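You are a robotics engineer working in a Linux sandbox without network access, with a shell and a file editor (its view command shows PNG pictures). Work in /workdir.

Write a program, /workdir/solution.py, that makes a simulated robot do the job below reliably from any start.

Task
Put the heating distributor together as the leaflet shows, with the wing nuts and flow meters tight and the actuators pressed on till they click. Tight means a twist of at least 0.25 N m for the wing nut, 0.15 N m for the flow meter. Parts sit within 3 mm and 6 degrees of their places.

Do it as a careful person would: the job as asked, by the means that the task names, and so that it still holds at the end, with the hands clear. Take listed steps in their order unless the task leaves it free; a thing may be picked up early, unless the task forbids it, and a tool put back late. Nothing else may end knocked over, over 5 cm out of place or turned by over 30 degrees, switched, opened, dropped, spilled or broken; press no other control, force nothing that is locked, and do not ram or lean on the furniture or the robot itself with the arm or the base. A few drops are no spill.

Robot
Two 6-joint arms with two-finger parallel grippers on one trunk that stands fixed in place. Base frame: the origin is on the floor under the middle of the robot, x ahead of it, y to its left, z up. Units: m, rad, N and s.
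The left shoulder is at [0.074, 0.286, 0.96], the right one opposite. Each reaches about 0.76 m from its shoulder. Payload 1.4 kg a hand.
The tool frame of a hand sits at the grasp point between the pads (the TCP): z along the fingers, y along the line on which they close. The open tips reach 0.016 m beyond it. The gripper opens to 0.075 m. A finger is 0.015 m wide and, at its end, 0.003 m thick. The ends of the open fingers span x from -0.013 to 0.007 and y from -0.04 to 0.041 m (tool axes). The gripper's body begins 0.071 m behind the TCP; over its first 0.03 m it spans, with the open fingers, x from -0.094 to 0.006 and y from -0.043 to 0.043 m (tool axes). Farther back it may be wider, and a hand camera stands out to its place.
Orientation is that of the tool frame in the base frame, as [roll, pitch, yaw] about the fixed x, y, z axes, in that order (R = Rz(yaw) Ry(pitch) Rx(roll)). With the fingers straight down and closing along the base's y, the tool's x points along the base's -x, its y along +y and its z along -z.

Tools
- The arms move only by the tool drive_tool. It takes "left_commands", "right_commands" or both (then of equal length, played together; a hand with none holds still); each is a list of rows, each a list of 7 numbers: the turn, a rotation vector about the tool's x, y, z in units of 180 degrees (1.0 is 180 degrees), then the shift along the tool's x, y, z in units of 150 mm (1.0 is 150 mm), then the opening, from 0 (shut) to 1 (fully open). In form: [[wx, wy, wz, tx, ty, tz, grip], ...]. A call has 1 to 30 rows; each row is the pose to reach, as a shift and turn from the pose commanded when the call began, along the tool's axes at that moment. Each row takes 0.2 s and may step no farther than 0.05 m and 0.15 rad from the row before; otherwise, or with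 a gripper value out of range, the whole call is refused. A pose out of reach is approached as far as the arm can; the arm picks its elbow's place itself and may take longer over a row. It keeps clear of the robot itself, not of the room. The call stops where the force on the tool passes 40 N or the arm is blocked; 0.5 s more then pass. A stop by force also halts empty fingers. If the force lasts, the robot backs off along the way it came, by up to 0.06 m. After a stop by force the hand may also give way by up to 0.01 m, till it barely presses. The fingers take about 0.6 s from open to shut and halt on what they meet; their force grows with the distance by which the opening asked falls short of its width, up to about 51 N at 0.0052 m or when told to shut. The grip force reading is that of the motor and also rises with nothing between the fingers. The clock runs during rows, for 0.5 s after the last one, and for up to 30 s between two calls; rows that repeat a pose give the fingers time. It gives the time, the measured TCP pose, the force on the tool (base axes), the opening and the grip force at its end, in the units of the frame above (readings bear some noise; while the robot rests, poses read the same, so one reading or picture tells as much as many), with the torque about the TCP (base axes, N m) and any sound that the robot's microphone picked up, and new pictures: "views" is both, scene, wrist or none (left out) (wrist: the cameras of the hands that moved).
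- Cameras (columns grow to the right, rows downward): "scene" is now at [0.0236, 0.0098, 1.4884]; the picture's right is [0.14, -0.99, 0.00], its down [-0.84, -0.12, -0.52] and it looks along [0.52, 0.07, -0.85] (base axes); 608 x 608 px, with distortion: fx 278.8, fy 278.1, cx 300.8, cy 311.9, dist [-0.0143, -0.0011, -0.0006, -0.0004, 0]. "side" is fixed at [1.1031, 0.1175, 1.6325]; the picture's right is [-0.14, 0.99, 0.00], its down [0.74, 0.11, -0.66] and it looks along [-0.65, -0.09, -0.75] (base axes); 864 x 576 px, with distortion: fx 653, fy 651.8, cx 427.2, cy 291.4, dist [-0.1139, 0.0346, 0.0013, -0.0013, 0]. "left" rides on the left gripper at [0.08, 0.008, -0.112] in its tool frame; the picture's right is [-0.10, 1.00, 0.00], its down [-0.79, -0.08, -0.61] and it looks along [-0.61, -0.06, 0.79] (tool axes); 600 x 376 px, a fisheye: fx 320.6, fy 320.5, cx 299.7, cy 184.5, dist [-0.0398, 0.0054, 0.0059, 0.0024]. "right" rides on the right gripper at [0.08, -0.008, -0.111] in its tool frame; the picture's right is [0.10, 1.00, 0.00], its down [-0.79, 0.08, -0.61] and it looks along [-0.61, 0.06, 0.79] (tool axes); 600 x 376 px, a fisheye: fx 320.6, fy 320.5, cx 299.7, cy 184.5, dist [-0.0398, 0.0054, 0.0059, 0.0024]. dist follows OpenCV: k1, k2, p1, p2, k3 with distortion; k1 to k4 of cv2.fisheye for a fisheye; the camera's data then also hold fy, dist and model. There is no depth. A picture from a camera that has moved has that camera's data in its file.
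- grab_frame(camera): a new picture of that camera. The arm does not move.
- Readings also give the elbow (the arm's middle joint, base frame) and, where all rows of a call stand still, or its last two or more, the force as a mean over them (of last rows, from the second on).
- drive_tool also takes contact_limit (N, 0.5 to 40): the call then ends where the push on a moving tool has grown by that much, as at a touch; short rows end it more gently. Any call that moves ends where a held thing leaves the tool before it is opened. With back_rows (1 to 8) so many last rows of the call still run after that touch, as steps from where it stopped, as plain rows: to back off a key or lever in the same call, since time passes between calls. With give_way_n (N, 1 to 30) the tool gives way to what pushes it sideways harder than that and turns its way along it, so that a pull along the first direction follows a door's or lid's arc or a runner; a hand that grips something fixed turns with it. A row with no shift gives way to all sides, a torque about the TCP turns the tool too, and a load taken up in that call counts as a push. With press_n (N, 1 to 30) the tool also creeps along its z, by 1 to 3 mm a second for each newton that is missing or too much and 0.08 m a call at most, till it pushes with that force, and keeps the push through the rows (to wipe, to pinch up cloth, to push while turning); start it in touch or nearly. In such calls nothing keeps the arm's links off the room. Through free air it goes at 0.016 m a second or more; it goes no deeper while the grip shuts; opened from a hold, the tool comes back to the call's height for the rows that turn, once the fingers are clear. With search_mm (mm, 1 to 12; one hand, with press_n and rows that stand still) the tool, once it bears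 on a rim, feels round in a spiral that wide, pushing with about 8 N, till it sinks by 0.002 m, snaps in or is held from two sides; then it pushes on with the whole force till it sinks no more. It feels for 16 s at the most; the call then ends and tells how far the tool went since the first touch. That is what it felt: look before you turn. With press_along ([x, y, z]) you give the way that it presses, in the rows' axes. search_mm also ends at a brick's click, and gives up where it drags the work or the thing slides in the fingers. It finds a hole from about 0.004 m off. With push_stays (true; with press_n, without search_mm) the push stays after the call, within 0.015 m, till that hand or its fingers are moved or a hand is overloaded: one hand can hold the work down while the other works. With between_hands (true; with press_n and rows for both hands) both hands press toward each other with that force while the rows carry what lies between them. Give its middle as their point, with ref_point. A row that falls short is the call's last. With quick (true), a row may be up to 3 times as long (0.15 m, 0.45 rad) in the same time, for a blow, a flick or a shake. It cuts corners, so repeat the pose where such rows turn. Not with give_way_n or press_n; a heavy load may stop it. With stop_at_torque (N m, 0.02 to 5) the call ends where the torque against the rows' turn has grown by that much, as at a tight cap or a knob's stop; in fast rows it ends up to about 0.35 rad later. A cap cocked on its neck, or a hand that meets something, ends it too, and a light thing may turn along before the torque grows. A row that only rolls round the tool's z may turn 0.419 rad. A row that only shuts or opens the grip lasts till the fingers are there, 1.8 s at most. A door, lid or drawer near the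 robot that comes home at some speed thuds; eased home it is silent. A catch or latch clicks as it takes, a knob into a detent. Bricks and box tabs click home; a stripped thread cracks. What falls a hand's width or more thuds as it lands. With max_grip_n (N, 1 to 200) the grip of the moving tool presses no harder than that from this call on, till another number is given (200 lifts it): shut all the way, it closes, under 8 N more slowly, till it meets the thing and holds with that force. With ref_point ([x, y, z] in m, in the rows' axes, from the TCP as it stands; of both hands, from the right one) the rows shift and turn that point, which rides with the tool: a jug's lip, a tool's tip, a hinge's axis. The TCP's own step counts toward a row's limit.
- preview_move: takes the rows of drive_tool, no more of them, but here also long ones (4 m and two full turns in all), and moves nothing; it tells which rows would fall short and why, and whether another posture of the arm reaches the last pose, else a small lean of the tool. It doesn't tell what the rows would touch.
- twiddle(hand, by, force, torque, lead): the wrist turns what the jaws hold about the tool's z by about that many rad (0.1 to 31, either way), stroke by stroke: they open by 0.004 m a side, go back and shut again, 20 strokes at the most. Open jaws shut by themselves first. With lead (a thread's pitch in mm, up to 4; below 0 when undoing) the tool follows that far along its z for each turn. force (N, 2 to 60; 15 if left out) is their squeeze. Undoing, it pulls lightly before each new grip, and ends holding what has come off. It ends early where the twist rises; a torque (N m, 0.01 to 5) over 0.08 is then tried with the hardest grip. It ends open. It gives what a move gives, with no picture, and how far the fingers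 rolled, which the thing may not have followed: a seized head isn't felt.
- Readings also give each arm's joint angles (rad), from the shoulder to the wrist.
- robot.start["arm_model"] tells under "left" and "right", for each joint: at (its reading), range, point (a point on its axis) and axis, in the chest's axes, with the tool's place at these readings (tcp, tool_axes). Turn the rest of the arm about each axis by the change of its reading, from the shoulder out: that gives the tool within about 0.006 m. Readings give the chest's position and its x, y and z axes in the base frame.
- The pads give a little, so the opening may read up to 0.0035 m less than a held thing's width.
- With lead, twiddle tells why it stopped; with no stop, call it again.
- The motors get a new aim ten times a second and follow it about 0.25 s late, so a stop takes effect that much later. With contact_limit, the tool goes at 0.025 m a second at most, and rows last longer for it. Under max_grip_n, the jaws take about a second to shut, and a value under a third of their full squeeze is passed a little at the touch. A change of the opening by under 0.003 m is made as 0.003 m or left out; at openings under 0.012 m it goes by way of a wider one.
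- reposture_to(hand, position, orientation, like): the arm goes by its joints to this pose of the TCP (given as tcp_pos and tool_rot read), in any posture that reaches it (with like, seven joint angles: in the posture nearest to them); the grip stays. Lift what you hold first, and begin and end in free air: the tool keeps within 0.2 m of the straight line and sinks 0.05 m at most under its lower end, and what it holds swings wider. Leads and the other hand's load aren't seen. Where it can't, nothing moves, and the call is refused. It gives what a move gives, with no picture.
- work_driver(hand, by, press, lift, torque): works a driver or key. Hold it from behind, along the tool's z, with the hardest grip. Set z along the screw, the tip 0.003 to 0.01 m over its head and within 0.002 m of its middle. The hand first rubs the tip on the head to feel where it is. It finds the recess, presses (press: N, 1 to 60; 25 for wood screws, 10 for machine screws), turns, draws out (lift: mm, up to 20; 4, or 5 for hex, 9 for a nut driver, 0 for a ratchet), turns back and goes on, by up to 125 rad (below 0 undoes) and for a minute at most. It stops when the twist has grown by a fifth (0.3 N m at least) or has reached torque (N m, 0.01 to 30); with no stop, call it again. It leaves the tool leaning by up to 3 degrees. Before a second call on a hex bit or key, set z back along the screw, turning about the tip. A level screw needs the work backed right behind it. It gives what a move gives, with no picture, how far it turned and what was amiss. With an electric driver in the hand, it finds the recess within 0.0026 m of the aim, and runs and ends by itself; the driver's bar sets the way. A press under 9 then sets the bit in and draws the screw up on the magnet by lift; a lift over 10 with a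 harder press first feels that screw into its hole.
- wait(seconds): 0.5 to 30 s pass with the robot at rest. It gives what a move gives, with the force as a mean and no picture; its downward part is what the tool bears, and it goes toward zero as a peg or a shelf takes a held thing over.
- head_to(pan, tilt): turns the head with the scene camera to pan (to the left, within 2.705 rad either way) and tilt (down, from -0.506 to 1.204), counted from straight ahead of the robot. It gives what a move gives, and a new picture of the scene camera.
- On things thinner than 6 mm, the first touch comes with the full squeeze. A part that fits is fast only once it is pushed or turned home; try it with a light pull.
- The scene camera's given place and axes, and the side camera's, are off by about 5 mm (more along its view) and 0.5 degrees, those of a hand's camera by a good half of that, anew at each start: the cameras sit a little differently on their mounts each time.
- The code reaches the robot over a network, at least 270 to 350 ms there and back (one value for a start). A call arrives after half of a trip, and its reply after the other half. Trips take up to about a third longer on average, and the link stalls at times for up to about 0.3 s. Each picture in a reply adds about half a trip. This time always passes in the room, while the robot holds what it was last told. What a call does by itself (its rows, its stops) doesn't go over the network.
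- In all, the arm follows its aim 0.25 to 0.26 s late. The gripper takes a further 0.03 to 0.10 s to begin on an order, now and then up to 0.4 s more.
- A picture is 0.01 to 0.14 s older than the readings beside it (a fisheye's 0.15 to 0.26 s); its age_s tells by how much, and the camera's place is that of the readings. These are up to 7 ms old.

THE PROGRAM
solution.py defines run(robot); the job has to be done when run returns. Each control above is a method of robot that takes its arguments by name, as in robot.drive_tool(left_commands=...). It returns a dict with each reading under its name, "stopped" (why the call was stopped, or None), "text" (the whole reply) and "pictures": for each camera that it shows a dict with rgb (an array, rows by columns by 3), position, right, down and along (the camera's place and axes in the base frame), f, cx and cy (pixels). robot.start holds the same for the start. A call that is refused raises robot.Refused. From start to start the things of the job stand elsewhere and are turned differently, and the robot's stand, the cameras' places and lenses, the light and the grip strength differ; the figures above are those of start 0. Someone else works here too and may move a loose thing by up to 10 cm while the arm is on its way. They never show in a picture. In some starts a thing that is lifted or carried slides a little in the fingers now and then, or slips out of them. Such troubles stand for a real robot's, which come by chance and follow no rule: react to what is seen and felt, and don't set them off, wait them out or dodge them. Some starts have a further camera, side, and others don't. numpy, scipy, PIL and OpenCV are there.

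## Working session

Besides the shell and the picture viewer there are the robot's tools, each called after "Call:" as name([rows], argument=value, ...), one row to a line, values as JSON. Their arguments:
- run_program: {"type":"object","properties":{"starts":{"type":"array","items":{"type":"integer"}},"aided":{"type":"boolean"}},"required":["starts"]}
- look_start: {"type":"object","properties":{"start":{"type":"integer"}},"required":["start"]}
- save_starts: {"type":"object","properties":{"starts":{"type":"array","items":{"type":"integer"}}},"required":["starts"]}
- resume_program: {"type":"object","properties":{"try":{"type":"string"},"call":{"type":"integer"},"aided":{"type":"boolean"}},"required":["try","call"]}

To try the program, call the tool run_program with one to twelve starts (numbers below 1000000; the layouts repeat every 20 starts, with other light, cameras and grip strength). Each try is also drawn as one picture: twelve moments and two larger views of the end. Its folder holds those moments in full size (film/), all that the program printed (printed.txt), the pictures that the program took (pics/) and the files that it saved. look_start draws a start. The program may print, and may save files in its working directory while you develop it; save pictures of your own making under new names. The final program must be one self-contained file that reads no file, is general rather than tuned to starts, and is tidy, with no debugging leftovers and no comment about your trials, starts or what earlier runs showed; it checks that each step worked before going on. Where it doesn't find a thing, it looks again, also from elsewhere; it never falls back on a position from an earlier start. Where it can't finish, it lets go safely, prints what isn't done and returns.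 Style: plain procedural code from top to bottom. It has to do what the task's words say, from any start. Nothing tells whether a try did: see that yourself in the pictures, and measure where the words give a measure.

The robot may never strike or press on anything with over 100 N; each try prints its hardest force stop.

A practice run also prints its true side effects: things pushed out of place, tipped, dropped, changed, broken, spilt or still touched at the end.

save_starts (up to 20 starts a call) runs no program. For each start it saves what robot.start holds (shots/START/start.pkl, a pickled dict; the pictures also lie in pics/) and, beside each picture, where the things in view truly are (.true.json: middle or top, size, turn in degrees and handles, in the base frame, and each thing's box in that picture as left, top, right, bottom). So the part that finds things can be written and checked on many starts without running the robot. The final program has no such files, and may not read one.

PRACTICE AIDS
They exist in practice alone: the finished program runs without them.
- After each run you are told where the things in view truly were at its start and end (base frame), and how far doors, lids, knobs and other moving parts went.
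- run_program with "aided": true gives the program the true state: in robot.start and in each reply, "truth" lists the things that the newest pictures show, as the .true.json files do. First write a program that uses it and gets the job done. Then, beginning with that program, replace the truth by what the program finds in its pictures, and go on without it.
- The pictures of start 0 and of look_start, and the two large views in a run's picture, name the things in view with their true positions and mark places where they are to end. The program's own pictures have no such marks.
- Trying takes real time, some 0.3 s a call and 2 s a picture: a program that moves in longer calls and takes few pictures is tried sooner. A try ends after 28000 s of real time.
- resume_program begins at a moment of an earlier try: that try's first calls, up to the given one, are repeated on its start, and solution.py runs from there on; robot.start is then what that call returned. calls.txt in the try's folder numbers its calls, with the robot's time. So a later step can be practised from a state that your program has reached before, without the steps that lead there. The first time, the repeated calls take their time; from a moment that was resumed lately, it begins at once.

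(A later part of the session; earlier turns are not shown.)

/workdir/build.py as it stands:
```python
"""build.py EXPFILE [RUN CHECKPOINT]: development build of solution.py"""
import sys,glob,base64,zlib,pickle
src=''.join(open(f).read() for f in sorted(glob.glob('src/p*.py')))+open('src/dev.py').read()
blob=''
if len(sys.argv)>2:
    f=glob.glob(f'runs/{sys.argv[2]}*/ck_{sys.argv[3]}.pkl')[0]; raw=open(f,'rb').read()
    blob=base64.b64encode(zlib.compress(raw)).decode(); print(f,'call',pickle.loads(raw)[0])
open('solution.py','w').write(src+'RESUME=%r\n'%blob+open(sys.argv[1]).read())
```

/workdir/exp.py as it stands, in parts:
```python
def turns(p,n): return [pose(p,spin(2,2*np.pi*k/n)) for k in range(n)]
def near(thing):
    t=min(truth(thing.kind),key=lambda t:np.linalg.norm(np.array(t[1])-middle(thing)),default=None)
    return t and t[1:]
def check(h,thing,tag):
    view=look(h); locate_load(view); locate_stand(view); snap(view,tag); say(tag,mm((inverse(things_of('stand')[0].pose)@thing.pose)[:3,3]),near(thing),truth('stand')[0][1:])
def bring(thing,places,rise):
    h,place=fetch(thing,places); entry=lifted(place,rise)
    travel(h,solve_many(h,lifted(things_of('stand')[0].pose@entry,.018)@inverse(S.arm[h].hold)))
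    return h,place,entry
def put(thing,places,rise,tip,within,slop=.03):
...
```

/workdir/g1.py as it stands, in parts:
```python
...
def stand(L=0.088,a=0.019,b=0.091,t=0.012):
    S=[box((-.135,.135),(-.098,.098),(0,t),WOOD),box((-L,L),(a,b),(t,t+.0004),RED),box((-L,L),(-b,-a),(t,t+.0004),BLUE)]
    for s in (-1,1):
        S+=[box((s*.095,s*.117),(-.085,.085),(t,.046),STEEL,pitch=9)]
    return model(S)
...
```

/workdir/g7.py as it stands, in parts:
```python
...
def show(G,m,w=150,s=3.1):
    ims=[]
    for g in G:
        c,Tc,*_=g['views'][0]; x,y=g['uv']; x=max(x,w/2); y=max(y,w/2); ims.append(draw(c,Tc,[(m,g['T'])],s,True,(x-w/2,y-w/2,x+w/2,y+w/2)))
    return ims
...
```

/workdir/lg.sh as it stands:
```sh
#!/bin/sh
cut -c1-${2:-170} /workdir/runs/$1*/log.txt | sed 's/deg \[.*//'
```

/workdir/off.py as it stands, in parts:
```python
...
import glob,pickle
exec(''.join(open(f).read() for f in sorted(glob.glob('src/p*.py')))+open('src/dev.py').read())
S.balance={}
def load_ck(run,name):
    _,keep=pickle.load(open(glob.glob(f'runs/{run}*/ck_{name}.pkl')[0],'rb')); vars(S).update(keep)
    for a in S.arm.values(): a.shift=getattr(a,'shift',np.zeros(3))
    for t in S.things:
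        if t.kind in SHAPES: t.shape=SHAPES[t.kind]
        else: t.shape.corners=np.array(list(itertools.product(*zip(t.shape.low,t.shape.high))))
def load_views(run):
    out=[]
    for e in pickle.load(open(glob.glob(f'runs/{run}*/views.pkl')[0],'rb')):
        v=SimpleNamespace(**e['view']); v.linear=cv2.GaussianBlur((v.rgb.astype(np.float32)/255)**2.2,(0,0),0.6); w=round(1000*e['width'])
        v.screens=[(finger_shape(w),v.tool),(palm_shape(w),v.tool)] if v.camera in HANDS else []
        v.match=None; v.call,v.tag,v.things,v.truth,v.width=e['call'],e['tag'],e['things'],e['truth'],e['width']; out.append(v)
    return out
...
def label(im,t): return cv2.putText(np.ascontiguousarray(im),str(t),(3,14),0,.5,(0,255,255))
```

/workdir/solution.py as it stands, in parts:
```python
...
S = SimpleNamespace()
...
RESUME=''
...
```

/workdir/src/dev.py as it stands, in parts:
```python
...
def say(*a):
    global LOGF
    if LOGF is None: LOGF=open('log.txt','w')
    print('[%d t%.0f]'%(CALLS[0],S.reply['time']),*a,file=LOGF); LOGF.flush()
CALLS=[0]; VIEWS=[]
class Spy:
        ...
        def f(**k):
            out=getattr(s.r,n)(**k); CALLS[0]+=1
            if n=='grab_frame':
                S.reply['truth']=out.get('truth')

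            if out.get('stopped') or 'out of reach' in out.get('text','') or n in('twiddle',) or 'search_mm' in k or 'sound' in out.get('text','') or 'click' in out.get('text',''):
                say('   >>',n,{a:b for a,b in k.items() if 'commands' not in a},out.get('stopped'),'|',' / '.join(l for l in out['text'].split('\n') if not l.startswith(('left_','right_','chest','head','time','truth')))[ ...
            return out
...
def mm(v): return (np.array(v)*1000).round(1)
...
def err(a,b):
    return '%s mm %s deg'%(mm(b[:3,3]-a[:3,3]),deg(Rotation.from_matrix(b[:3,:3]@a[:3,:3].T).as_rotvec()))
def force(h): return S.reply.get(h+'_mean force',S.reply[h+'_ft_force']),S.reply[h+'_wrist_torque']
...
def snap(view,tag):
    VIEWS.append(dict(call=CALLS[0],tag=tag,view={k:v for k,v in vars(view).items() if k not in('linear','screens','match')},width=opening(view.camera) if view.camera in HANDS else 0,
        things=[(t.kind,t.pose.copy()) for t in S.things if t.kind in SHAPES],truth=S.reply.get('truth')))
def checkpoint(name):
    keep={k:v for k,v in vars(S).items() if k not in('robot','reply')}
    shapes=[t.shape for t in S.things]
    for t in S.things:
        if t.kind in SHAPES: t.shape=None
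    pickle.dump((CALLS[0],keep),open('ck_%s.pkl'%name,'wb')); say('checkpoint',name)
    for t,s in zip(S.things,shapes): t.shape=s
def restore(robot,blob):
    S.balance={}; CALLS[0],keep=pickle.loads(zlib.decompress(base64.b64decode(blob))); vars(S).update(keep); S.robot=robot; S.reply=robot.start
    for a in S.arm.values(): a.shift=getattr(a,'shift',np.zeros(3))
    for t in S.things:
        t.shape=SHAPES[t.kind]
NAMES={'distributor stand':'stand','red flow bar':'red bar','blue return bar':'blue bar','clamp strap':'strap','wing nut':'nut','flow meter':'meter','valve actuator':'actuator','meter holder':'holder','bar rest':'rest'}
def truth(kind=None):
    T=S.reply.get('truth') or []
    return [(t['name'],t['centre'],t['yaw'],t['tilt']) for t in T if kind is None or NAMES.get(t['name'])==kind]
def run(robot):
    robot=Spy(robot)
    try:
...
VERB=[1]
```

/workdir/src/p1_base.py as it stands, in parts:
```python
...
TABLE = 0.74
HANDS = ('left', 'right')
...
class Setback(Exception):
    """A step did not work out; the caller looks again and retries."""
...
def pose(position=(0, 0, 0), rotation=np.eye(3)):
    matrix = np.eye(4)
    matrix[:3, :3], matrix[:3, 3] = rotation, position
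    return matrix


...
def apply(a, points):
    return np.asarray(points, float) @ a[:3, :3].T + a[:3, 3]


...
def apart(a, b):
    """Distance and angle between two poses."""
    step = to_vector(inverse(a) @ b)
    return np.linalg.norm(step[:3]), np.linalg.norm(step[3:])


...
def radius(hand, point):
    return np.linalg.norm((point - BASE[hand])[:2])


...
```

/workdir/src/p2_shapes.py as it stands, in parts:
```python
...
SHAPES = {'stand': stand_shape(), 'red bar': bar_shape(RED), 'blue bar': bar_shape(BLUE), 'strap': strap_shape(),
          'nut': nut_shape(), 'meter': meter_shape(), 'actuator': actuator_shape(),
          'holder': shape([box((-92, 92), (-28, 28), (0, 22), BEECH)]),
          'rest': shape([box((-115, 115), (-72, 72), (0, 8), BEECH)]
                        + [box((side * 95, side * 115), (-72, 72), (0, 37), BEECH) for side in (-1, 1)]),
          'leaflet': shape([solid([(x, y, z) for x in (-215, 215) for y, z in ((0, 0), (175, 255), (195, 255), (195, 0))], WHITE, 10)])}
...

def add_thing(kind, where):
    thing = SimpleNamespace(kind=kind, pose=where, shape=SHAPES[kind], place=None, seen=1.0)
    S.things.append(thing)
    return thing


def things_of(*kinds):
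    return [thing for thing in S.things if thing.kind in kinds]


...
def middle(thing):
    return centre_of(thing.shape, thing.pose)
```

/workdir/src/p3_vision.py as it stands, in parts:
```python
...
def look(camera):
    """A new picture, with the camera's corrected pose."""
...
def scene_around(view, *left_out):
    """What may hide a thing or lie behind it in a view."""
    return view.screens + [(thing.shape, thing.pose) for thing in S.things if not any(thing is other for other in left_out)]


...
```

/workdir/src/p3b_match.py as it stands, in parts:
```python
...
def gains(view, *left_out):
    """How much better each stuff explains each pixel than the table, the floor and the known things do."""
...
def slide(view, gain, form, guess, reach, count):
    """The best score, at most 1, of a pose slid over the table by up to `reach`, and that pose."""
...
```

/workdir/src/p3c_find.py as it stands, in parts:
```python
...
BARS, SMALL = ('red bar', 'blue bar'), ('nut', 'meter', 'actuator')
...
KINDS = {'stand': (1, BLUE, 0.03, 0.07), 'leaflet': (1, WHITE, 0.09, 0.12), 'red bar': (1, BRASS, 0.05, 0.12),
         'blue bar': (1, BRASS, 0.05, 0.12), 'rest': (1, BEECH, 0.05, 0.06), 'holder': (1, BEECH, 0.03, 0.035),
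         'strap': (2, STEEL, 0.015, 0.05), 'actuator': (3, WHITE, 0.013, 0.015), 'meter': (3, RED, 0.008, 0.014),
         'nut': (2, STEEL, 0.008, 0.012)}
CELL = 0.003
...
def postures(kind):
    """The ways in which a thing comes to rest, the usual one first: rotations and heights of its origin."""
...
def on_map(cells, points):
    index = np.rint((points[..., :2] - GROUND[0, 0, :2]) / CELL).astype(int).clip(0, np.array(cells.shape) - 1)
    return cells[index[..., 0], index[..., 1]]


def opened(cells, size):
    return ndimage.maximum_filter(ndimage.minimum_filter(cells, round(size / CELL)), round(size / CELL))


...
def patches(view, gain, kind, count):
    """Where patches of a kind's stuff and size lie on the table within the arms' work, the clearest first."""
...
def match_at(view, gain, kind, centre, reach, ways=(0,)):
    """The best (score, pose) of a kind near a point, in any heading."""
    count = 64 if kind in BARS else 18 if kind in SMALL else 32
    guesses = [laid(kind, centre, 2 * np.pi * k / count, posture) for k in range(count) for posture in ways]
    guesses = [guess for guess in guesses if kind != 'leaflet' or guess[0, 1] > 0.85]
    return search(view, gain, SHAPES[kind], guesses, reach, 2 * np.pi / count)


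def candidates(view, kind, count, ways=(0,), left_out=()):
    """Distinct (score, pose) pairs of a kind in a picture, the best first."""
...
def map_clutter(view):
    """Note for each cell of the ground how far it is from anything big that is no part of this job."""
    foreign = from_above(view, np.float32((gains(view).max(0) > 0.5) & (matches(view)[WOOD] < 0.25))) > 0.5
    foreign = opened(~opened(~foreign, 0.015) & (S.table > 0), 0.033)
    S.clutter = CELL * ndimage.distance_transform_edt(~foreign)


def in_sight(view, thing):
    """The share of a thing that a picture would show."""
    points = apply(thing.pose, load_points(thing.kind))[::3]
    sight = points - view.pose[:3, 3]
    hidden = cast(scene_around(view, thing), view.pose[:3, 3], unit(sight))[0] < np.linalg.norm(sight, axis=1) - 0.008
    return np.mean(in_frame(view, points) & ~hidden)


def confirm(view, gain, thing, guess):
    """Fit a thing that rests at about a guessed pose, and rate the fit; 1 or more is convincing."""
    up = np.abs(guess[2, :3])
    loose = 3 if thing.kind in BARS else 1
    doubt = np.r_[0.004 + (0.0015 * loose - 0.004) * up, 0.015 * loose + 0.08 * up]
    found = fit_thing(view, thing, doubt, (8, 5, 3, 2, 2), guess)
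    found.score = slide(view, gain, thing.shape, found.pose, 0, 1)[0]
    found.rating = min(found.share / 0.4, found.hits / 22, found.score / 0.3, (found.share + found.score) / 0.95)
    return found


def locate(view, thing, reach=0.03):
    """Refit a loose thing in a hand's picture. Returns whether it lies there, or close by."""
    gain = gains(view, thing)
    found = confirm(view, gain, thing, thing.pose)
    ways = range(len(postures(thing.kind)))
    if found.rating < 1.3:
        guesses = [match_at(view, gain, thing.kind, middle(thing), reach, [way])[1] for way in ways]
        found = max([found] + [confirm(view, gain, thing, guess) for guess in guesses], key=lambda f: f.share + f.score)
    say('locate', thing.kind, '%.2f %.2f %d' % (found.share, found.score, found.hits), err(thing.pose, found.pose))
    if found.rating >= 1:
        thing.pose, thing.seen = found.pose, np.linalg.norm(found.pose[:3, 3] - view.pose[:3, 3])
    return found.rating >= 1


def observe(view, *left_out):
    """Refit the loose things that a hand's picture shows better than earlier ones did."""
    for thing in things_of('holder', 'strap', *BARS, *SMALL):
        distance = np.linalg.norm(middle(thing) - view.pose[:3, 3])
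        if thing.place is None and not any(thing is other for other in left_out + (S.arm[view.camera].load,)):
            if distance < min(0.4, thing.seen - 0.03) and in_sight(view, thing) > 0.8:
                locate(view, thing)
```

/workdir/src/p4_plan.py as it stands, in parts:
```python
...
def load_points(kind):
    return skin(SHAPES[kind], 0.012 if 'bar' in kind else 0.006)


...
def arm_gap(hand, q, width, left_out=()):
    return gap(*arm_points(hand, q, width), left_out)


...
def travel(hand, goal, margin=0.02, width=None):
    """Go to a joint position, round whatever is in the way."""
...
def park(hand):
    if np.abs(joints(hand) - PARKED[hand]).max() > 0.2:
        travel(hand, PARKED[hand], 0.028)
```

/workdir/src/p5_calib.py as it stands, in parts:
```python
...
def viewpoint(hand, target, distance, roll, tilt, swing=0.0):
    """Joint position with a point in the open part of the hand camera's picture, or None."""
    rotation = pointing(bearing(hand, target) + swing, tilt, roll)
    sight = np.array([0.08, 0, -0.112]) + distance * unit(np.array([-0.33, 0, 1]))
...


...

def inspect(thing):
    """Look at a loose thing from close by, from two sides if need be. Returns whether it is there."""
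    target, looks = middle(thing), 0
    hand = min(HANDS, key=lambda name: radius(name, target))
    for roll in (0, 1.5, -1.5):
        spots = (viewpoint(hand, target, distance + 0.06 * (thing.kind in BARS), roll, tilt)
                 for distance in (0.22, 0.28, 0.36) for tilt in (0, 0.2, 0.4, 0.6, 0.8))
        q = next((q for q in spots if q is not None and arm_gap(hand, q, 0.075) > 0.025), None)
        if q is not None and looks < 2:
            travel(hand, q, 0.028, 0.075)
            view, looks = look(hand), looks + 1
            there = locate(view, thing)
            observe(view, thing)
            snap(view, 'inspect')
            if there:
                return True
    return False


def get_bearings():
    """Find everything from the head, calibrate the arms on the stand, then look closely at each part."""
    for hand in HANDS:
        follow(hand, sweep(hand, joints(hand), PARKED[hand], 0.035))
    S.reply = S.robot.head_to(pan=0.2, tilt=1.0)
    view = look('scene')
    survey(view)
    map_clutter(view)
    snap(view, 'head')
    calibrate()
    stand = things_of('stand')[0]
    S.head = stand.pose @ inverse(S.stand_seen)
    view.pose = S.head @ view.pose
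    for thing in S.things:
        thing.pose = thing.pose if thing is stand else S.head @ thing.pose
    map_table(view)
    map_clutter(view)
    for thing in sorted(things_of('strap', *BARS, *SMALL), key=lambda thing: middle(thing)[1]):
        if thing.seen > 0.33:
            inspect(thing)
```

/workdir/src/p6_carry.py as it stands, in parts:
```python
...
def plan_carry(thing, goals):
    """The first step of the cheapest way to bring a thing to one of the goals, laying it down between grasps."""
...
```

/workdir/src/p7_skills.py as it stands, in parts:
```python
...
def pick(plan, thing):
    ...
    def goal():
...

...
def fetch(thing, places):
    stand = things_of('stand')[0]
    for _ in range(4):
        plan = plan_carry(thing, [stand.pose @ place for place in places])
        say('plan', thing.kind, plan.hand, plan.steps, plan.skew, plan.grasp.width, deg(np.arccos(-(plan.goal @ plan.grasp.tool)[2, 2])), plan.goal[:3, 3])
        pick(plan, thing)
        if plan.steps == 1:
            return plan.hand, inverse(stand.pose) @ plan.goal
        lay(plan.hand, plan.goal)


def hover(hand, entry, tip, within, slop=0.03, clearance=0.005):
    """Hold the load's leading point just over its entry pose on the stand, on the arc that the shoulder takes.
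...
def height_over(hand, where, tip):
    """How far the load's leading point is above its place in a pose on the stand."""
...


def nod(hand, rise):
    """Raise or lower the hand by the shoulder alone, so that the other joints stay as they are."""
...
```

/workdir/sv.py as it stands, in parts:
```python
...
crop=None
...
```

View /workdir/v/a.png

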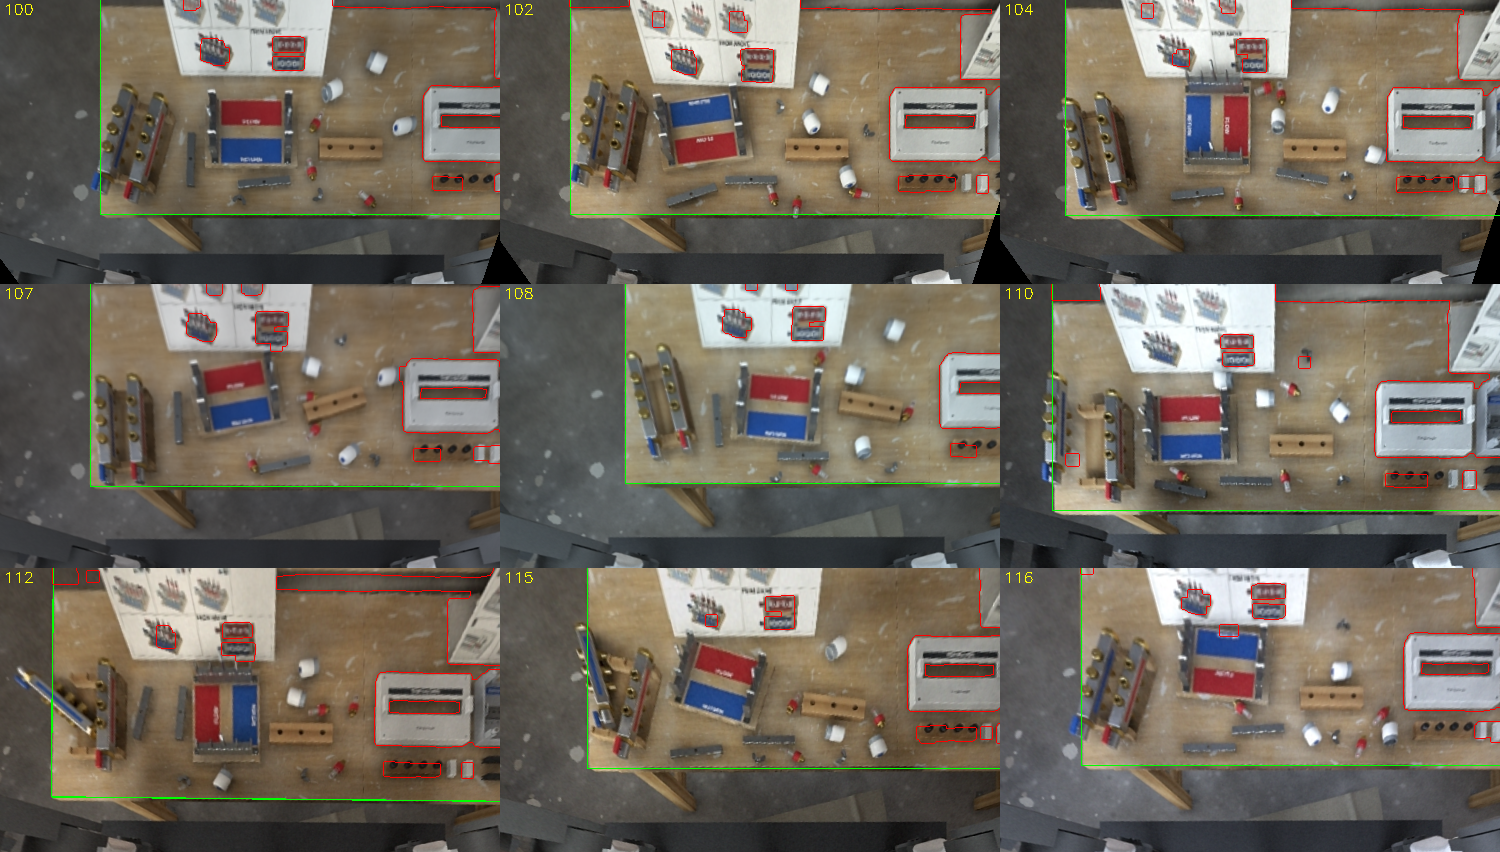

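```bash
cd /workdir; python3 - <<'EOF'
p='/workdir/src/p3c_find.py'; s=open(p).read()
s=s.replace("""    foreign = opened(~opened(~foreign, 0.015) & (S.table > 0), 0.033)
    S.clutter = CELL * ndimage.distance_transform_edt(~foreign)""","""    pieces = ndimage.label(opened(~opened(~foreign, 0.015) & (S.table > 0), 0.033))[0]
    S.clutter = CELL * ndimage.distance_transform_edt((pieces == 0) | (np.bincount(pieces.ravel())[pieces] * CELL ** 2 < 0.003))""")
open(p,'w').write(s)
EOF
ls runs/023_start3 runs/022_start3; tail -22 runs/022_start3/solution.py 2>/dev/null | cut -c1-260; ./lg.sh 022 150 | tail -42
```

```text
runs/022_start3:
calls.txt
ck_bars.pkl
ck_cal.pkl
film
film.png
log.txt
pics
printed.txt
solution.py
views.pkl

runs/023_start3:
calls.txt
ck_straps.pkl
film
film.png
log.txt
pics
printed.txt
solution.py
views.pkl
def bring(thing,places,rise):
    h,place=fetch(thing,places); entry=lifted(place,rise)
    travel(h,solve_many(h,lifted(things_of('stand')[0].pose@entry,.018)@inverse(S.arm[h].hold)))
    return h,place,entry
def put(thing,places,rise,tip,within,slop=.03):
    h,place,entry=bring(thing,places,rise)
    for k,off in enumerate([(0,0),(0,1.5),(0,-1.5),(1.5,0),(-1.5,0),(0,3),(0,-3)]):
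        say('LAND',mm(hover(h,pose(np.r_[off,0]/1000)@entry,tip,within,slop)))
        nod(h,-height_over(h,entry,tip)-.007); sunk=-height_over(h,entry,tip); say('SUNK',mm(sunk),force(h)); check(h,thing,'down')
        if sunk>.004: break
        nod(h,.008)
    shift(h,lifted(tool_pose(h),-height_over(h,place,tip)-.002),.004,free=False); say('LEFT',mm(height_over(h,place,tip)),force(h))
    release(h); thing.place=place
    view=look(h); locate_stand(view); snap(view,'placed'); say('placed',near(thing))
def main():
    VERB[0]=0; from_truth(); calibrate(); checkpoint('cal')
    for kind,y in(('red bar',.055),('blue bar',-.055)):
        put(things_of(kind)[0],turns((0,y,0.067),1),0.02,np.zeros(3),0.001,.02 if 'red' in kind else .06)
    checkpoint('bars')
    for th,x in zip(things_of('strap'),(-.105,.105)):
        put(th,turns((x,0,.072),2),.022,np.array([0,0,.012]),.0005)
    checkpoint('straps')
[105 t240] closed 0.0338 54.9 ([-2.6, -0.8, -0.9], [0.07, -0.29, 0.0])
[107 t243] load 0.63 95 [ 0.7 -0.6 -0.1] mm [-0.1  0.   0.1] 
[109 t250] load 0.49 72 [-0.   2.3  0.5] mm [ 0.4 -0.1  0.1] 
[109 t250] stand 0.76 290 [-1.  -0.3 -0.8] mm [ 0.3 -0.6  0.4] 
[109 t250] hover [ -4.6  -1.  -16.3] mm [ 0.8 -0.4  0.7] deg ([0.454, 0.228, 0.844], -95.0, 0)
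[112 t254] load 0.59 88 [-0.1 -0.4 -0.2] mm [-0.1  0.1 -0.1] 
[112 t254] stand 0.81 338 [-0.4 -1.4  0.1] mm [-0.3  0.2 -0.1] 
[112 t254] hover [-0.8 -0.5 -0.1] mm [-0.3  0.5 -0.3] deg ([0.449, 0.227, 0.828], -94.0, 1)
[112 t254] LAND [0.8 0.5 0. ]
[113 t257] SUNK 4.1 ([-3.7, 0.9, -3.7], [0.06, 0.05, -0.14])
[114 t257] load 0.61 91 [0.1 0.  0.1] mm [0.  0.1 0.1] 
[114 t257] stand 0.82 345 [-0.6  0.2 -0.7] mm [-0.1 -0.1 -0. ] 
[114 t257] down [ -0.5 -54.4  83.6] ([0.448, 0.228, 0.819], -95.0, 1) ([0.501, 0.206, 0.793], -95.0, 0)
[115 t260] LEFT 2.1 ([-0.1, 0.6, -2.2], [-0.19, -0.01, -0.09])
[119 t265] stand 0.73 521 [-0.3  0.3 -0.3] mm [ 0.2  0.8 -0.2] 
[119 t265] placed ([0.448, 0.227, 0.804], -95.0, 0)
[119 t265] checkpoint bars
[119 t265] plan strap left 1 0.0 0.022 5.1 [0.5009 0.3069 0.8113]
[122 t278] locate strap 0.08 6 [ 1.7 -1.6 -0. ] mm [-0.   0.  -0.1] deg
[125 t282] locate strap 0.04 5 [ 0.3 -0.2  0. ] mm [ 0.  -0.  -0.2] deg
[130 t291] at grasp [-0.8 -0.5  8.8] mm [-0.5  0.3 -0. ] deg
[131 t293] closed 0.0 42.5 ([-0.5, 1.1, 8.0], [-0.02, 0.02, -0.06])
[132 t295] Traceback (most recent call last):
  File "solution.py", line 1197, in run
    main()
    ~~~~^^
  File "solution.py", line 1259, in main
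    put(th,turns((x,0,.072),2),.022,np.array([0,0,.012]),.0005)
    ~~~^^^^^^^^^^^^^^^^^^^^^^^^^^^^^^^^^^^^^^^^^^^^^^^^^^^^^^^^
  File "solution.py", line 1244, in put
    h,place,entry=bring(thing,places,rise)
                  ~~~~~^^^^^^^^^^^^^^^^^^^
  File "solution.py", line 1240, in bring
    h,place=fetch(thing,places); entry=lifted(place,rise)
            ~~~~~^^^^^^^^^^^^^^
  File "solution.py", line 1070, in fetch
    pick(plan, thing)
    ~~~~^^^^^^^^^^^^^
  File "solution.py", line 1036, in pick
    raise Setback('the fingers missed the ' + thing.kind)
<run_path>.Setback: the fingers missed the strap
```

```bash
cd /workdir; cat > e3.py <<'EOF'
def report():
    for t in S.things: say('   ',t.kind,middle(t),round(t.seen,2),near(t))
def main():
    VERB[0]=0; get_bearings(); report(); checkpoint('cal')
    for kind,y in(('red bar',.055),('blue bar',-.055)):
        put(things_of(kind)[0],turns((0,y,0.067),1),0.02,np.zeros(3),0.001,.02 if 'red' in kind else .06)
    checkpoint('bars')
    for th,x in zip(things_of('strap'),(-.105,.105)):
        put(th,turns((x,0,.072),2),.022,np.array([0,0,.012]),.0005)
    checkpoint('straps')
    th=things_of('nut')[0]
    h,place,entry=bring(th,turns((-.105,0,.0895),24),.0165); checkpoint('nut')
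    say('LAND',mm(hover(h,entry,np.zeros(3),.0004)))
    nod(h,-height_over(h,entry,np.zeros(3))-.007); say('SUNK',mm(-height_over(h,entry,np.zeros(3))),force(h)); check(h,th,'down'); checkpoint('down')
EOF
cat e2.py e3.py > exp.py; python3 build.py exp.py
```

```text
(no output)
```

Call:
run_program(starts=[3], aided=true)

```text
start 3: the program ran to its end; ended at 180 s after 61 calls; force stops 0; side effects: none; picture: runs/025_start3/film.png
truly, at the start (base frame, m): distributor stand middle [0.501, 0.206, 0.793], turned -95.0 degrees; red flow bar middle [0.504, 0.489, 0.788], turned -6.0 degrees; blue return bar middle [0.512, 0.576, 0.788], turned -6.0 degrees; clamp strap middle [0.311, 0.328, 0.747], turned 0.0 degrees; clamp strap middle [0.318, 0.123, 0.747], turned 14.0 degrees; wing nut middle [0.361, -0.117, 0.748], turned 90.0 degrees; wing nut middle [0.309, -0.204, 0.748], turned -174.0 degrees; flow meter middle [0.62, 0.01, 0.753], turned -172.0 degrees; valve actuator middle [0.7, -0.149, 0.76], turned -124.0 degrees; flow meter middle [0.61, -0.121, 0.753], turned -19.0 degrees; valve actuator middle [0.52, -0.232, 0.76], turned -53.0 degrees; flow meter middle [0.333, -0.007, 0.753], turned 63.0 degrees; valve actuator middle [0.426, -0.228, 0.76], turned 126.0 degrees; thumb screw middle [0.35, -0.429, 0.762], turned -90.0 degrees; thumb screw middle [0.35, -0.471, 0.762], turned -90.0 degrees; thumb screw middle [0.35, -0.387, 0.762], turned -90.0 degrees
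truly, at the end (base frame, m): distributor stand middle [0.501, 0.206, 0.793], turned -95.0 degrees; red flow bar middle [0.504, 0.489, 0.788], turned -6.0 degrees; blue return bar middle [0.512, 0.576, 0.788], turned -6.0 degrees; clamp strap middle [0.311, 0.328, 0.747], turned 0.0 degrees; clamp strap middle [0.318, 0.123, 0.747], turned 14.0 degrees; wing nut middle [0.361, -0.117, 0.748], turned 90.0 degrees; wing nut middle [0.309, -0.204, 0.748], turned -174.0 degrees; flow meter middle [0.62, 0.01, 0.753], turned -172.0 degrees; valve actuator middle [0.7, -0.149, 0.76], turned -124.0 degrees; flow meter middle [0.61, -0.121, 0.753], turned -19.0 degrees; valve actuator middle [0.52, -0.232, 0.76], turned -53.0 degrees; flow meter middle [0.333, -0.007, 0.753], turned 63.0 degrees; valve actuator middle [0.426, -0.228, 0.76], turned 126.0 degrees; bar rest middle [0.525, 0.531, 0.76], turned -6.0 degrees; thumb screw middle [0.35, -0.471, 0.762], turned -90.0 degrees; blanking plug middle [0.35, -0.527, 0.748], turned -90.0 degrees
    ~~~^^^^^^^^^^^^^^^^^^^^^^^^^^^^^^^^^^^^^^^^^^^^^^^^^^^^^^^^^^^^^^^^^^^^^^^^^^^^^^^^^^^^^^^^^^^^^^
  File "solution.py", line 1502, in put
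    h,place,entry=bring(thing,places,rise)
                  ~~~~~^^^^^^^^^^^^^^^^^^^
  File "solution.py", line 1498, in bring
    h,place=fetch(thing,places); entry=lifted(place,rise)
            ~~~~~^^^^^^^^^^^^^^
  File "solution.py", line 1352, in fetch
    pick(plan, thing)
    ~~~~^^^^^^^^^^^^^
  File "solution.py", line 1309, in pick
    raise Setback('the %s is not where it was' % thing.kind)
<run_path>.Setback: the red bar is not where it was
```

```bash
cd /workdir; ./lg.sh 025 130 | head -48; python3 sv.py 025 2 1 locate
```

```text
[43 t133] locate actuator 0.99 0.91 115 [ 1.3 -7.5 -0.3] mm [-0.1 -0.1  4.8] deg
[43 t133] locate holder 0.56 0.23 76 [-3.  -6.3 -1.5] mm [-0.   0.1 -0.1] deg
[43 t133] locate meter 0.91 0.73 116 [-3.  -9.2 -2. ] mm [-0.   0.  -2.2] deg
[45 t137] locate actuator 0.65 0.92 56 [-6.3 -6.2 -0.4] mm [ 0.1  0.  -1.2] deg
[45 t137] locate holder 0.64 0.64 110 [-7.  -5.6 -1.4] mm [-0.3  0.  -0.2] deg
[45 t137] locate meter 0.71 0.66 80 [-8.5 -6.7  0.1] mm [ 0.  -0.   0.7] deg
[45 t137] locate nut 0.60 0.64 51 [-9.  -3.9  0.1] mm [ 0.2  0.  -5.1] deg
[47 t141] locate nut 0.83 0.85 80 [-5.  -4.9 -0.2] mm [-0.1 -0.   2.5] deg
[49 t146] locate actuator 0.89 0.91 117 [-4.6 -8.2 -3.7] mm [-0.6  0.4 -7.4] deg
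[49 t146] locate meter 0.73 0.73 96 [ 1.6 -2.9 -0.1] mm [ 0.  -0.1  1.2] deg
[51 t149] locate meter 0.87 0.87 109 [-1.3 -6.1 -0.8] mm [ 0.2  0.5 -1.5] deg
[55 t165] locate strap 0.87 0.82 122 [-0.9 -4.7 -0.2] mm [-0.  -0.  -0.6] deg
[57 t170] locate strap 0.68 0.88 106 [-2.2  1.2 -0.2] mm [ 0.4  0.  -0.9] deg
[59 t174] locate red bar 0.66 0.30 174 [0.2 1.5 4.6] mm [ 0.5  0.1 -0.8] deg
[59 t174] locate blue bar 0.75 0.46 310 [-1.4  2.3  6.5] mm [ 0.9  0.3 -0.1] deg
[59 t174]     stand [0.5028 0.2062 0.793 ] 1.0 ([0.501, 0.206, 0.793], -95.0, 0)
[59 t174]     leaflet [0.7687 0.2193 0.8675] 1.0 None
[59 t174]     blue bar [0.5124 0.5788 0.79  ] 0.31 ([0.512, 0.576, 0.788], -6.0, 0)
[59 t174]     red bar [0.5048 0.4915 0.7881] 0.28 ([0.504, 0.489, 0.788], -6.0, 0)
[59 t174]     rest [0.5268 0.531  0.7585] 1.0 ([0.525, 0.531, 0.76], -6.0, 0)
[59 t174]     holder [ 0.4409 -0.0821  0.7496] 0.29 None
[59 t174]     strap [0.3195 0.1214 0.7473] 0.23 ([0.318, 0.123, 0.747], 14.0, 0)
[59 t174]     strap [0.3112 0.33   0.7473] 0.23 ([0.311, 0.328, 0.747], 0.0, 0)
[59 t174]     actuator [ 0.4246 -0.2297  0.7597] 0.22 ([0.426, -0.228, 0.76], 126.0, 90)
[59 t174]     actuator [ 0.7005 -0.1518  0.7561] 0.21 ([0.7, -0.149, 0.76], -124.0, 90)
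[59 t174]     actuator [ 0.5218 -0.234   0.7598] 0.23 ([0.52, -0.232, 0.76], -53.0, 90)
[59 t174]     meter [ 0.3285 -0.0102  0.7532] 0.3 ([0.333, -0.007, 0.753], 63.0, 90)
[59 t174]     meter [ 0.6105 -0.123   0.752 ] 0.2 ([0.61, -0.121, 0.753], -19.0, 90)
[59 t174]     meter [0.6189 0.0019 0.7509] 0.27 ([0.62, 0.01, 0.753], -172.0, 90)
[59 t174]     nut [ 0.3085 -0.2051  0.7482] 0.22 ([0.309, -0.204, 0.748], -174.0, 90)
[59 t174]     nut [ 0.3591 -0.1199  0.7485] 0.25 ([0.361, -0.117, 0.748], 90.0, 90)
[59 t174] checkpoint cal
[59 t174] plan red bar left 1 0 0.034 10.0 [0.5576 0.2015 0.807 ]
[61 t180] locate red bar 0.71 0.26 164 [ 0.7 -0.5 -1. ] mm [ -0.8  -1.  180. ] deg
[61 t180] Traceback (most recent call last):
  File "solution.py", line 1479, in run
    main()
    ~~~~^^
  File "solution.py", line 1516, in main
    put(things_of(kind)[0],turns((0,y,0.067),1),0.02,np.zeros(3),0.001,.02 if 'red' in kind else .06)
    ~~~^^^^^^^^^^^^^^^^^^^^^^^^^^^^^^^^^^^^^^^^^^^^^^^^^^^^^^^^^^^^^^^^^^^^^^^^^^^^^^^^^^^^^^^^^^^^^^
  File "solution.py", line 1502, in put
    h,place,entry=bring(thing,places,rise)
                  ~~~~~^^^^^^^^^^^^^^^^^^^
  File "solution.py", line 1498, in bring
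    h,place=fetch(thing,places); entry=lifted(place,rise)
            ~~~~~^^^^^^^^^^^^^^
  File "solution.py", line 1352, in fetch
26 1
```

View /workdir/v/a.png

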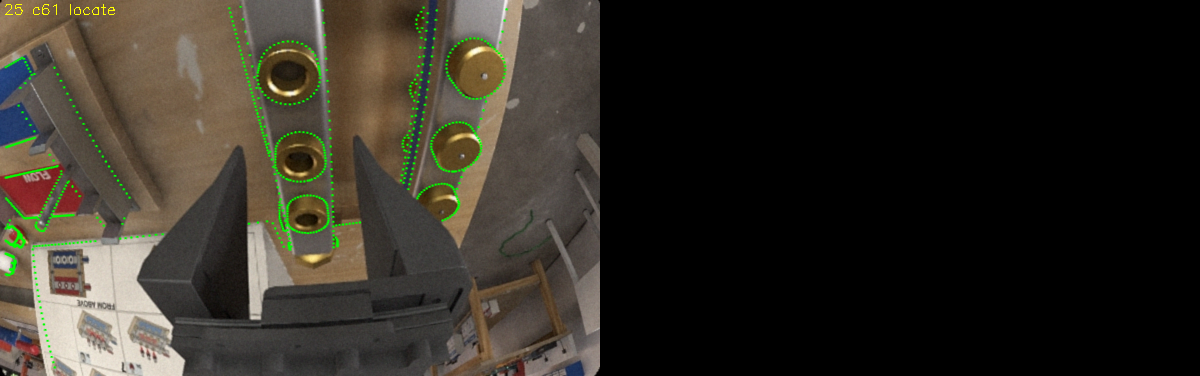

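```bash
cd /workdir; python3 - <<'EOF'
p='/workdir/src/p3c_find.py'; s=open(p).read()
s=s.replace('''def in_sight(view, thing):
    """The share of a thing that a picture would show."""
    points = apply(thing.pose, load_points(thing.kind))[::3]''','''def in_sight(view, thing, where):
    """The share of a thing at a pose that a picture would show."""
    points = apply(where, load_points(thing.kind))[::3]''')
s=s.replace("in_sight(view, thing) > 0.8","in_sight(view, thing, thing.pose) > 0.8")
s=s.replace("found.score = slide(view, gain, thing.shape, found.pose, 0, 1)[0]","found.score = slide(view, gain, thing.shape, found.pose, 0, 1)[0] / max(0.45, in_sight(view, thing, found.pose))")
s=s.replace("found.score / 0.3, (found.share + found.score) / 0.95)","found.score / (0.1 if thing.kind in BARS else 0.3),\n                       (found.share + found.score) / (0.8 if thing.kind in BARS else 1))")
s=s.replace("""    if found.rating < 1.3:
        guesses = [match_at(view, gain, thing.kind, middle(thing), reach, [way])[1] for way in ways]
        found = max([found] + [confirm(view, gain, thing, guess) for guess in guesses], key=lambda f: f.share + f.score)
""","""    if found.rating < 1.2 or thing.seen == 1:
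        guesses = [match_at(view, gain, thing.kind, middle(thing), reach, [way])[1] for way in ways]
        other = max((confirm(view, gain, thing, guess) for guess in guesses), key=lambda f: f.share + f.score + min(f.rating, 1))
        if other.rating >= 1 and (found.rating < 1 or other.share + other.score > found.share + found.score + 0.1):
            found = other
""")
open(p,'w').write(s)
p='/workdir/e3.py'; s=open(p).read()
s=s.replace("VERB[0]=0; get_bearings(); report(); checkpoint('cal')","VERB[0]=0\n    if not RESUME: get_bearings(); checkpoint('cal')")
open(p,'w').write(s)
EOF
cat e2.py e3.py > exp.py; python3 build.py exp.py 025 cal
```

```text
runs/025_start3/ck_cal.pkl call 59
```

Call:
resume_program(try="025_start3", call=59, aided=true)

```text
start 3: the program ran to its end; ended at 310 s after 81 calls; force stops 0; side effects: none; picture: runs/026_start3/film.png
truly, at the start (base frame, m): distributor stand middle [0.501, 0.206, 0.793], turned -95.0 degrees; red flow bar middle [0.504, 0.489, 0.788], turned -6.0 degrees; blue return bar middle [0.512, 0.576, 0.788], turned -6.0 degrees; clamp strap middle [0.311, 0.328, 0.747], turned 0.0 degrees; clamp strap middle [0.318, 0.123, 0.747], turned 14.0 degrees; wing nut middle [0.361, -0.117, 0.748], turned 90.0 degrees; wing nut middle [0.309, -0.204, 0.748], turned -174.0 degrees; flow meter middle [0.62, 0.01, 0.753], turned -172.0 degrees; valve actuator middle [0.7, -0.149, 0.76], turned -124.0 degrees; flow meter middle [0.61, -0.121, 0.753], turned -19.0 degrees; valve actuator middle [0.52, -0.232, 0.76], turned -53.0 degrees; flow meter middle [0.333, -0.007, 0.753], turned 63.0 degrees; valve actuator middle [0.426, -0.228, 0.76], turned 126.0 degrees; thumb screw middle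 [0.35, -0.429, 0.762], turned -90.0 degrees; thumb screw middle [0.35, -0.471, 0.762], turned -90.0 degrees; thumb screw middle [0.35, -0.387, 0.762], turned -90.0 degrees
truly, at the end (base frame, m): distributor stand middle [0.501, 0.206, 0.793], turned -95.0 degrees; red flow bar middle [0.557, 0.217, 0.804], turned -95.0 degrees; blue return bar middle [0.448, 0.227, 0.804], turned -95.0 degrees; clamp strap middle [0.311, 0.328, 0.747], turned 0.0 degrees; clamp strap middle [0.292, 0.164, 0.747], turned 13.0 degrees; wing nut middle [0.361, -0.117, 0.748], turned 90.0 degrees; wing nut middle [0.309, -0.204, 0.748], turned -174.0 degrees; flow meter middle [0.62, 0.01, 0.753], turned -172.0 degrees; valve actuator middle [0.7, -0.149, 0.76], turned -124.0 degrees; flow meter middle [0.61, -0.121, 0.753], turned -19.0 degrees; valve actuator middle [0.52, -0.232, 0.76], turned -53.0 degrees; flow meter middle [0.333, -0.007, 0.753], turned 63.0 degrees; valve actuator middle [0.426, -0.228, 0.76], turned 126.0 degrees; meter holder middle [0.445, -0.08, 0.751], turned -90.0 degrees; thumb screw middle [0.35, -0.471, 0.762], turned -90.0 degrees; thumb screw middle [0.35, -0.429, 0.762], turned -90.0 degrees
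bring(thing,places,rise)
                  ~~~~~^^^^^^^^^^^^^^^^^^^
  File "solution.py", line 1501, in bring
    h,place=fetch(thing,places); entry=lifted(place,rise)
            ~~~~~^^^^^^^^^^^^^^
  File "solution.py", line 1355, in fetch
    pick(plan, thing)
    ~~~~^^^^^^^^^^^^^
  File "solution.py", line 1313, in pick
    shift(hand, backed(goal(), distance), 0.006)
    ~~~~~^^^^^^^^^^^^^^^^^^^^^^^^^^^^^^^^^^^^^^^
  File "solution.py", line 277, in shift
    raise Setback('the %s arm cannot go straight to its goal' % hand)
<run_path>.Setback: the left arm cannot go straight to its goal
```

```bash
cd /workdir; python3 - <<'EOF'
import re
def sub(p,a,b,n=1):
    s=open(p).read(); assert a in s,(p,a); open(p,'w').write(s.replace(a,b) if n==0 else s.replace(a,b,n))
sub('src/p2_shapes.py','''def add_thing(kind, where):
    thing = SimpleNamespace(kind=kind, pose=where, shape=SHAPES[kind], place=None, seen=1.0)
''','''class Thing:
    """Something on the table. `seen`: from how far a hand last saw it. `place`: its pose on the stand, once there."""
    place, seen = None, 1.0


def add_thing(kind, where):
    thing = Thing()
    thing.kind, thing.pose, thing.shape = kind, where, SHAPES[kind]
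''')
sub('src/p3_vision.py',"if not any(thing is other for other in left_out)","if thing not in left_out")
sub('src/p3c_find.py',"not any(thing is other for other in left_out + (S.arm[view.camera].load,))","thing not in left_out + (S.arm[view.camera].load,)")
sub('src/p4_plan.py',"not any(thing is other for other in left_out)","thing not in left_out")
s=open('src/dev.py').read(); a=s.index("def checkpoint"); b=s.index("NAMES=")
s=s[:a]+'''def checkpoint(name):
    keep={k:v for k,v in vars(S).items() if k not in('robot','reply','things','arm')}
    keep['things']=[{k:v for k,v in vars(t).items() if k!='shape'} for t in S.things]
    keep['arm']={h:SimpleNamespace(**{**vars(a),'load':None if a.load is None else S.things.index(a.load)}) for h,a in S.arm.items()}
    for k in('table','clutter'): keep[k]=keep[k].clip(-.1,.1).astype(np.float16)
    pickle.dump((CALLS[0],keep),open('ck_%s.pkl'%name,'wb')); say('checkpoint',name)
def unpack(raw):
    CALLS[0],keep=pickle.loads(raw); S.balance={}; vars(S).update(keep); S.things=[]
    for k in('table','clutter'):
        if k in keep: setattr(S,k,keep[k].astype(float))
    for t in keep['things']:
        t=t if isinstance(t,dict) else vars(t)
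        if t['kind'] in SHAPES: vars(add_thing(t['kind'],t['pose'])).update({k:v for k,v in t.items() if k!='shape'})
    for a in S.arm.values():
        a.shift=getattr(a,'shift',np.zeros(3)); a.load=None if a.load is None else S.things[a.load]
def restore(robot,blob):
    unpack(zlib.decompress(base64.b64decode(blob))); S.robot=robot; S.reply=robot.start
'''+s[b:]
open('src/dev.py','w').write(s)
s=open('off.py').read(); a=s.index("def load_ck"); b=s.index("def load_views")
s=s[:a]+"def load_ck(run,name): unpack(open(glob.glob(f'runs/{run}*/ck_{name}.pkl')[0],'rb').read())\n"+s[b:]
open('off.py','w').write(s)
sub('src/p5_calib.py','def get_bearings():','''def find_again(thing):
    """Search for a thing that is not where it was: from the head, then with the hands all over the table."""
    ways, last = range(len(postures(thing.kind))), middle(thing)
    for hand in HANDS:
        park(hand)
    view = look('scene')
    snap(view, 'again')
    for _, where in candidates(view, thing.kind, 6, ways, [thing])[:3]:
        thing.pose, thing.seen = where, 1.0
        if inspect(thing):
            return
    spots = np.array(list(itertools.product(np.arange(0.28, 0.8, 0.12), np.arange(-0.45, 0.8, 0.17), [TABLE])))
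    for spot in sorted(spots[on_map(S.table, spots) > 0], key=lambda spot: np.linalg.norm(spot - last))[:20]:
        view = look_at(spot, 0, 0.26)
        for _, where in candidates(view, thing.kind, 3, ways, [thing]) if view else []:
            thing.pose, thing.seen = where, 1.0
            if locate(view, thing):
                return
    raise Setback('the %s is nowhere to be seen' % thing.kind)


def get_bearings():''')
s=open('src/p5_calib.py').read(); a=s.index("def inspect"); b=s.index("def find_again")
s=s[:a]+'''def look_at(target, roll, distance):
    """A picture of a place from the nearer hand, or None if it cannot get there."""
    hand = min(HANDS, key=lambda name: radius(name, target))
    for farther, tilt in itertools.product((0, 0.06, 0.14), (0, 0.2, 0.4, 0.6, 0.8)):
        q = viewpoint(hand, target, distance + farther, roll, tilt)
        if q is not None and arm_gap(hand, q, 0.075) > 0.025:
            travel(hand, q, 0.028, 0.075)
            return look(hand)
    return None


def inspect(thing):
    """Look at a loose thing from close by, from several sides if need be. Returns whether it is there."""
    for roll in (0, 1.5, -1.5):
        view = look_at(middle(thing), roll, 0.28 if thing.kind in BARS else 0.22)
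        if view:
            there = locate(view, thing)
            observe(view, thing)
            snap(view, 'inspect')
            if there or in_sight(view, thing, thing.pose) > 0.9 and roll:
                return there
    return False


'''+s[b:]
open('src/p5_calib.py','w').write(s)
sub('src/p7_skills.py','''        there = locate(view, thing)
        snap(view, 'locate')
        if not there:
            raise Setback('the %s is not where it was' % thing.kind)
''','''        planned = goal()
        there = locate(view, thing, 0.05)
        snap(view, 'locate')
        if not there or apart(planned, goal())[0] > 0.012 or apart(planned, goal())[1] > 0.2:
            thing.seen = thing.seen if there else 1.0
            raise Setback('the %s is not where it was' % thing.kind)
''')
sub('src/p7_skills.py','''        plan = plan_carry(thing, [stand.pose @ place for place in places])
''','''        if thing.seen == 1 and not inspect(thing):
            find_again(thing)
        plan = plan_carry(thing, [stand.pose @ place for place in places])
''')
sub('src/p7_skills.py','''        pick(plan, thing)
''','''        try:
            pick(plan, thing)
        except Setback as trouble:
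            say('SETBACK', trouble)
            continue
''')
sub('src/p7_skills.py',"for _ in range(4):\n        if thing.seen","for _ in range(6):\n        if thing.seen")
s=open('e3.py').read(); a=s.index("    for kind,y in"); b=s.index("    for th,x in")
s=s[:a]+s[b:]
open('e3.py','w').write(s)
EOF
./lg.sh 026 130 | grep -v "^ " | tail -30; cat e2.py e3.py > exp.py; python3 build.py exp.py 026 bars
```

```text
[104 t241] down [ 1.  55.  79.8] ([0.558, 0.218, 0.817], -95.0, 2) ([0.501, 0.206, 0.793], -95.0, 0)
[105 t244] LEFT 0.8 ([1.3, -0.3, -3.2], [-0.11, -0.01, -0.04])
[109 t249] stand 0.82 347 [-0.  -1.1 -0.8] mm [ 0.   0.3 -0.2] 
[109 t249] placed ([0.558, 0.217, 0.804], -95.0, 0)
[109 t249] plan blue bar left 1 0 0.034 19.8 [0.4503 0.21   0.8079]
[112 t259] locate blue bar 0.69 0.25 174 [-0.4  1.1 -0.3] mm [-0.2  0.1 -0.1] deg
[115 t264] locate blue bar 0.78 0.23 161 [0.  0.1 0.5] mm [ 0.4 -0.2 -0.1] deg
[121 t274] at grasp [ 1.6 -0.8 -3.5] mm [-0.4 -0.4 -0.2] deg
[122 t275] closed 0.0338 54.9 ([2.4, 1.3, 0.6], [0.06, 0.07, 0.02])
[124 t278] load 0.8 114 [ 0.9 -0.6  0.1] mm [ 0.1  0.3 -0. ] 
[126 t286] load 0.68 93 [-0.2  2.2  0.2] mm [ 0.5 -0.2  0.1] 
[126 t286] stand 0.86 316 [-1.3  0.8  0.3] mm [ 0.  -0.5  0.4] 
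[126 t286] hover [ -5.5   1.5 -15.7] mm [ 0.4 -0.1  0.7] deg ([0.455, 0.225, 0.844], -95.0, 0)
[129 t290] load 0.65 88 [-0.  -0.2 -0. ] mm [-0.1  0.1 -0.1] 
[129 t290] stand 0.85 360 [ 0.1 -1.3  0.5] mm [-0.3  0.  -0.1] 
[129 t290] hover [ 0.7 -1.3  1.2] mm [-0.3 -0.  -0.3] deg ([0.448, 0.228, 0.827], -95.0, 1)
[131 t293] LAND [-0.2  0.8  0. ]
[132 t296] SUNK 4.6 ([-5.4, -0.3, -4.0], [0.08, 0.07, -0.09])
[133 t296] load 0.68 93 [ 0.  -0.   0.2] mm [ 0.  -0.   0.1] 
[133 t296] stand 0.85 364 [-1.1  0.9 -1.1] mm [0.1 0.2 0. ] 
[133 t296] down [ -0.1 -54.7  83.1] ([0.448, 0.227, 0.82], -95.0, 0) ([0.501, 0.206, 0.793], -95.0, 0)
[134 t298] LEFT 0.6 ([-1.6, 0.2, -2.8], [-0.19, 0.0, -0.02])
[138 t304] stand 0.78 542 [ 0.2  0.  -0.3] mm [-0.   0.3 -0.1] 
[138 t304] placed ([0.448, 0.227, 0.804], -95.0, 0)
[138 t304] checkpoint bars
[138 t304] plan strap left 1 0.0 0.022 4.7 [0.512  0.3101 0.8122]
[140 t310] locate strap 0.45 0.62 60 [-17.   -8.6  15.7] mm [-174.7  -42.8   -0. ] deg
[140 t310] Traceback (most recent call last):
<run_path>.Setback: the left arm cannot go straight to its goal

runs/026_start3/ck_bars.pkl call 138
```

```bash
cd /workdir; python3 - <<'EOF'
s=open('src/p3c_find.py').read(); a=s.index("def locate("); b=s.index("def observe")
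s=s[:a]+'''def locate(view, thing):
    """Refit a loose thing in a hand's picture. Returns whether it lies there, or close by."""
    gain, centre = gains(view, thing), middle(thing)
    found = confirm(view, gain, thing, thing.pose)
    for way in range(len(postures(thing.kind))):
        if found.rating < 1.3 or thing.seen == 1 and way == 0:
            spots = [centre] + [spot for spot in patches(view, gain, thing.kind, 4) if 0.02 < np.linalg.norm(spot - centre) < 0.15]
            for spot in spots:
                other = confirm(view, gain, thing, match_at(view, gain, thing.kind, spot, max(0.025, KINDS[thing.kind][3]), [way])[1])
                if other.rating >= 1 and (found.rating < 1 or other.share + other.score > found.share + found.score + 0.1):
                    found = other
    say('locate', thing.kind, '%.2f %.2f %d' % (found.share, found.score, found.hits), err(thing.pose, found.pose))
    if found.rating >= 1:
        thing.pose, thing.seen = found.pose, np.linalg.norm(found.pose[:3, 3] - view.pose[:3, 3])
    return found.rating >= 1


'''+s[b:]
open('src/p3c_find.py','w').write(s)
EOF
sed -i 's/locate(view, thing, 0.05)/locate(view, thing)/' src/p7_skills.py; python3 build.py exp.py 026 bars
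```

```text
runs/026_start3/ck_bars.pkl call 138
```

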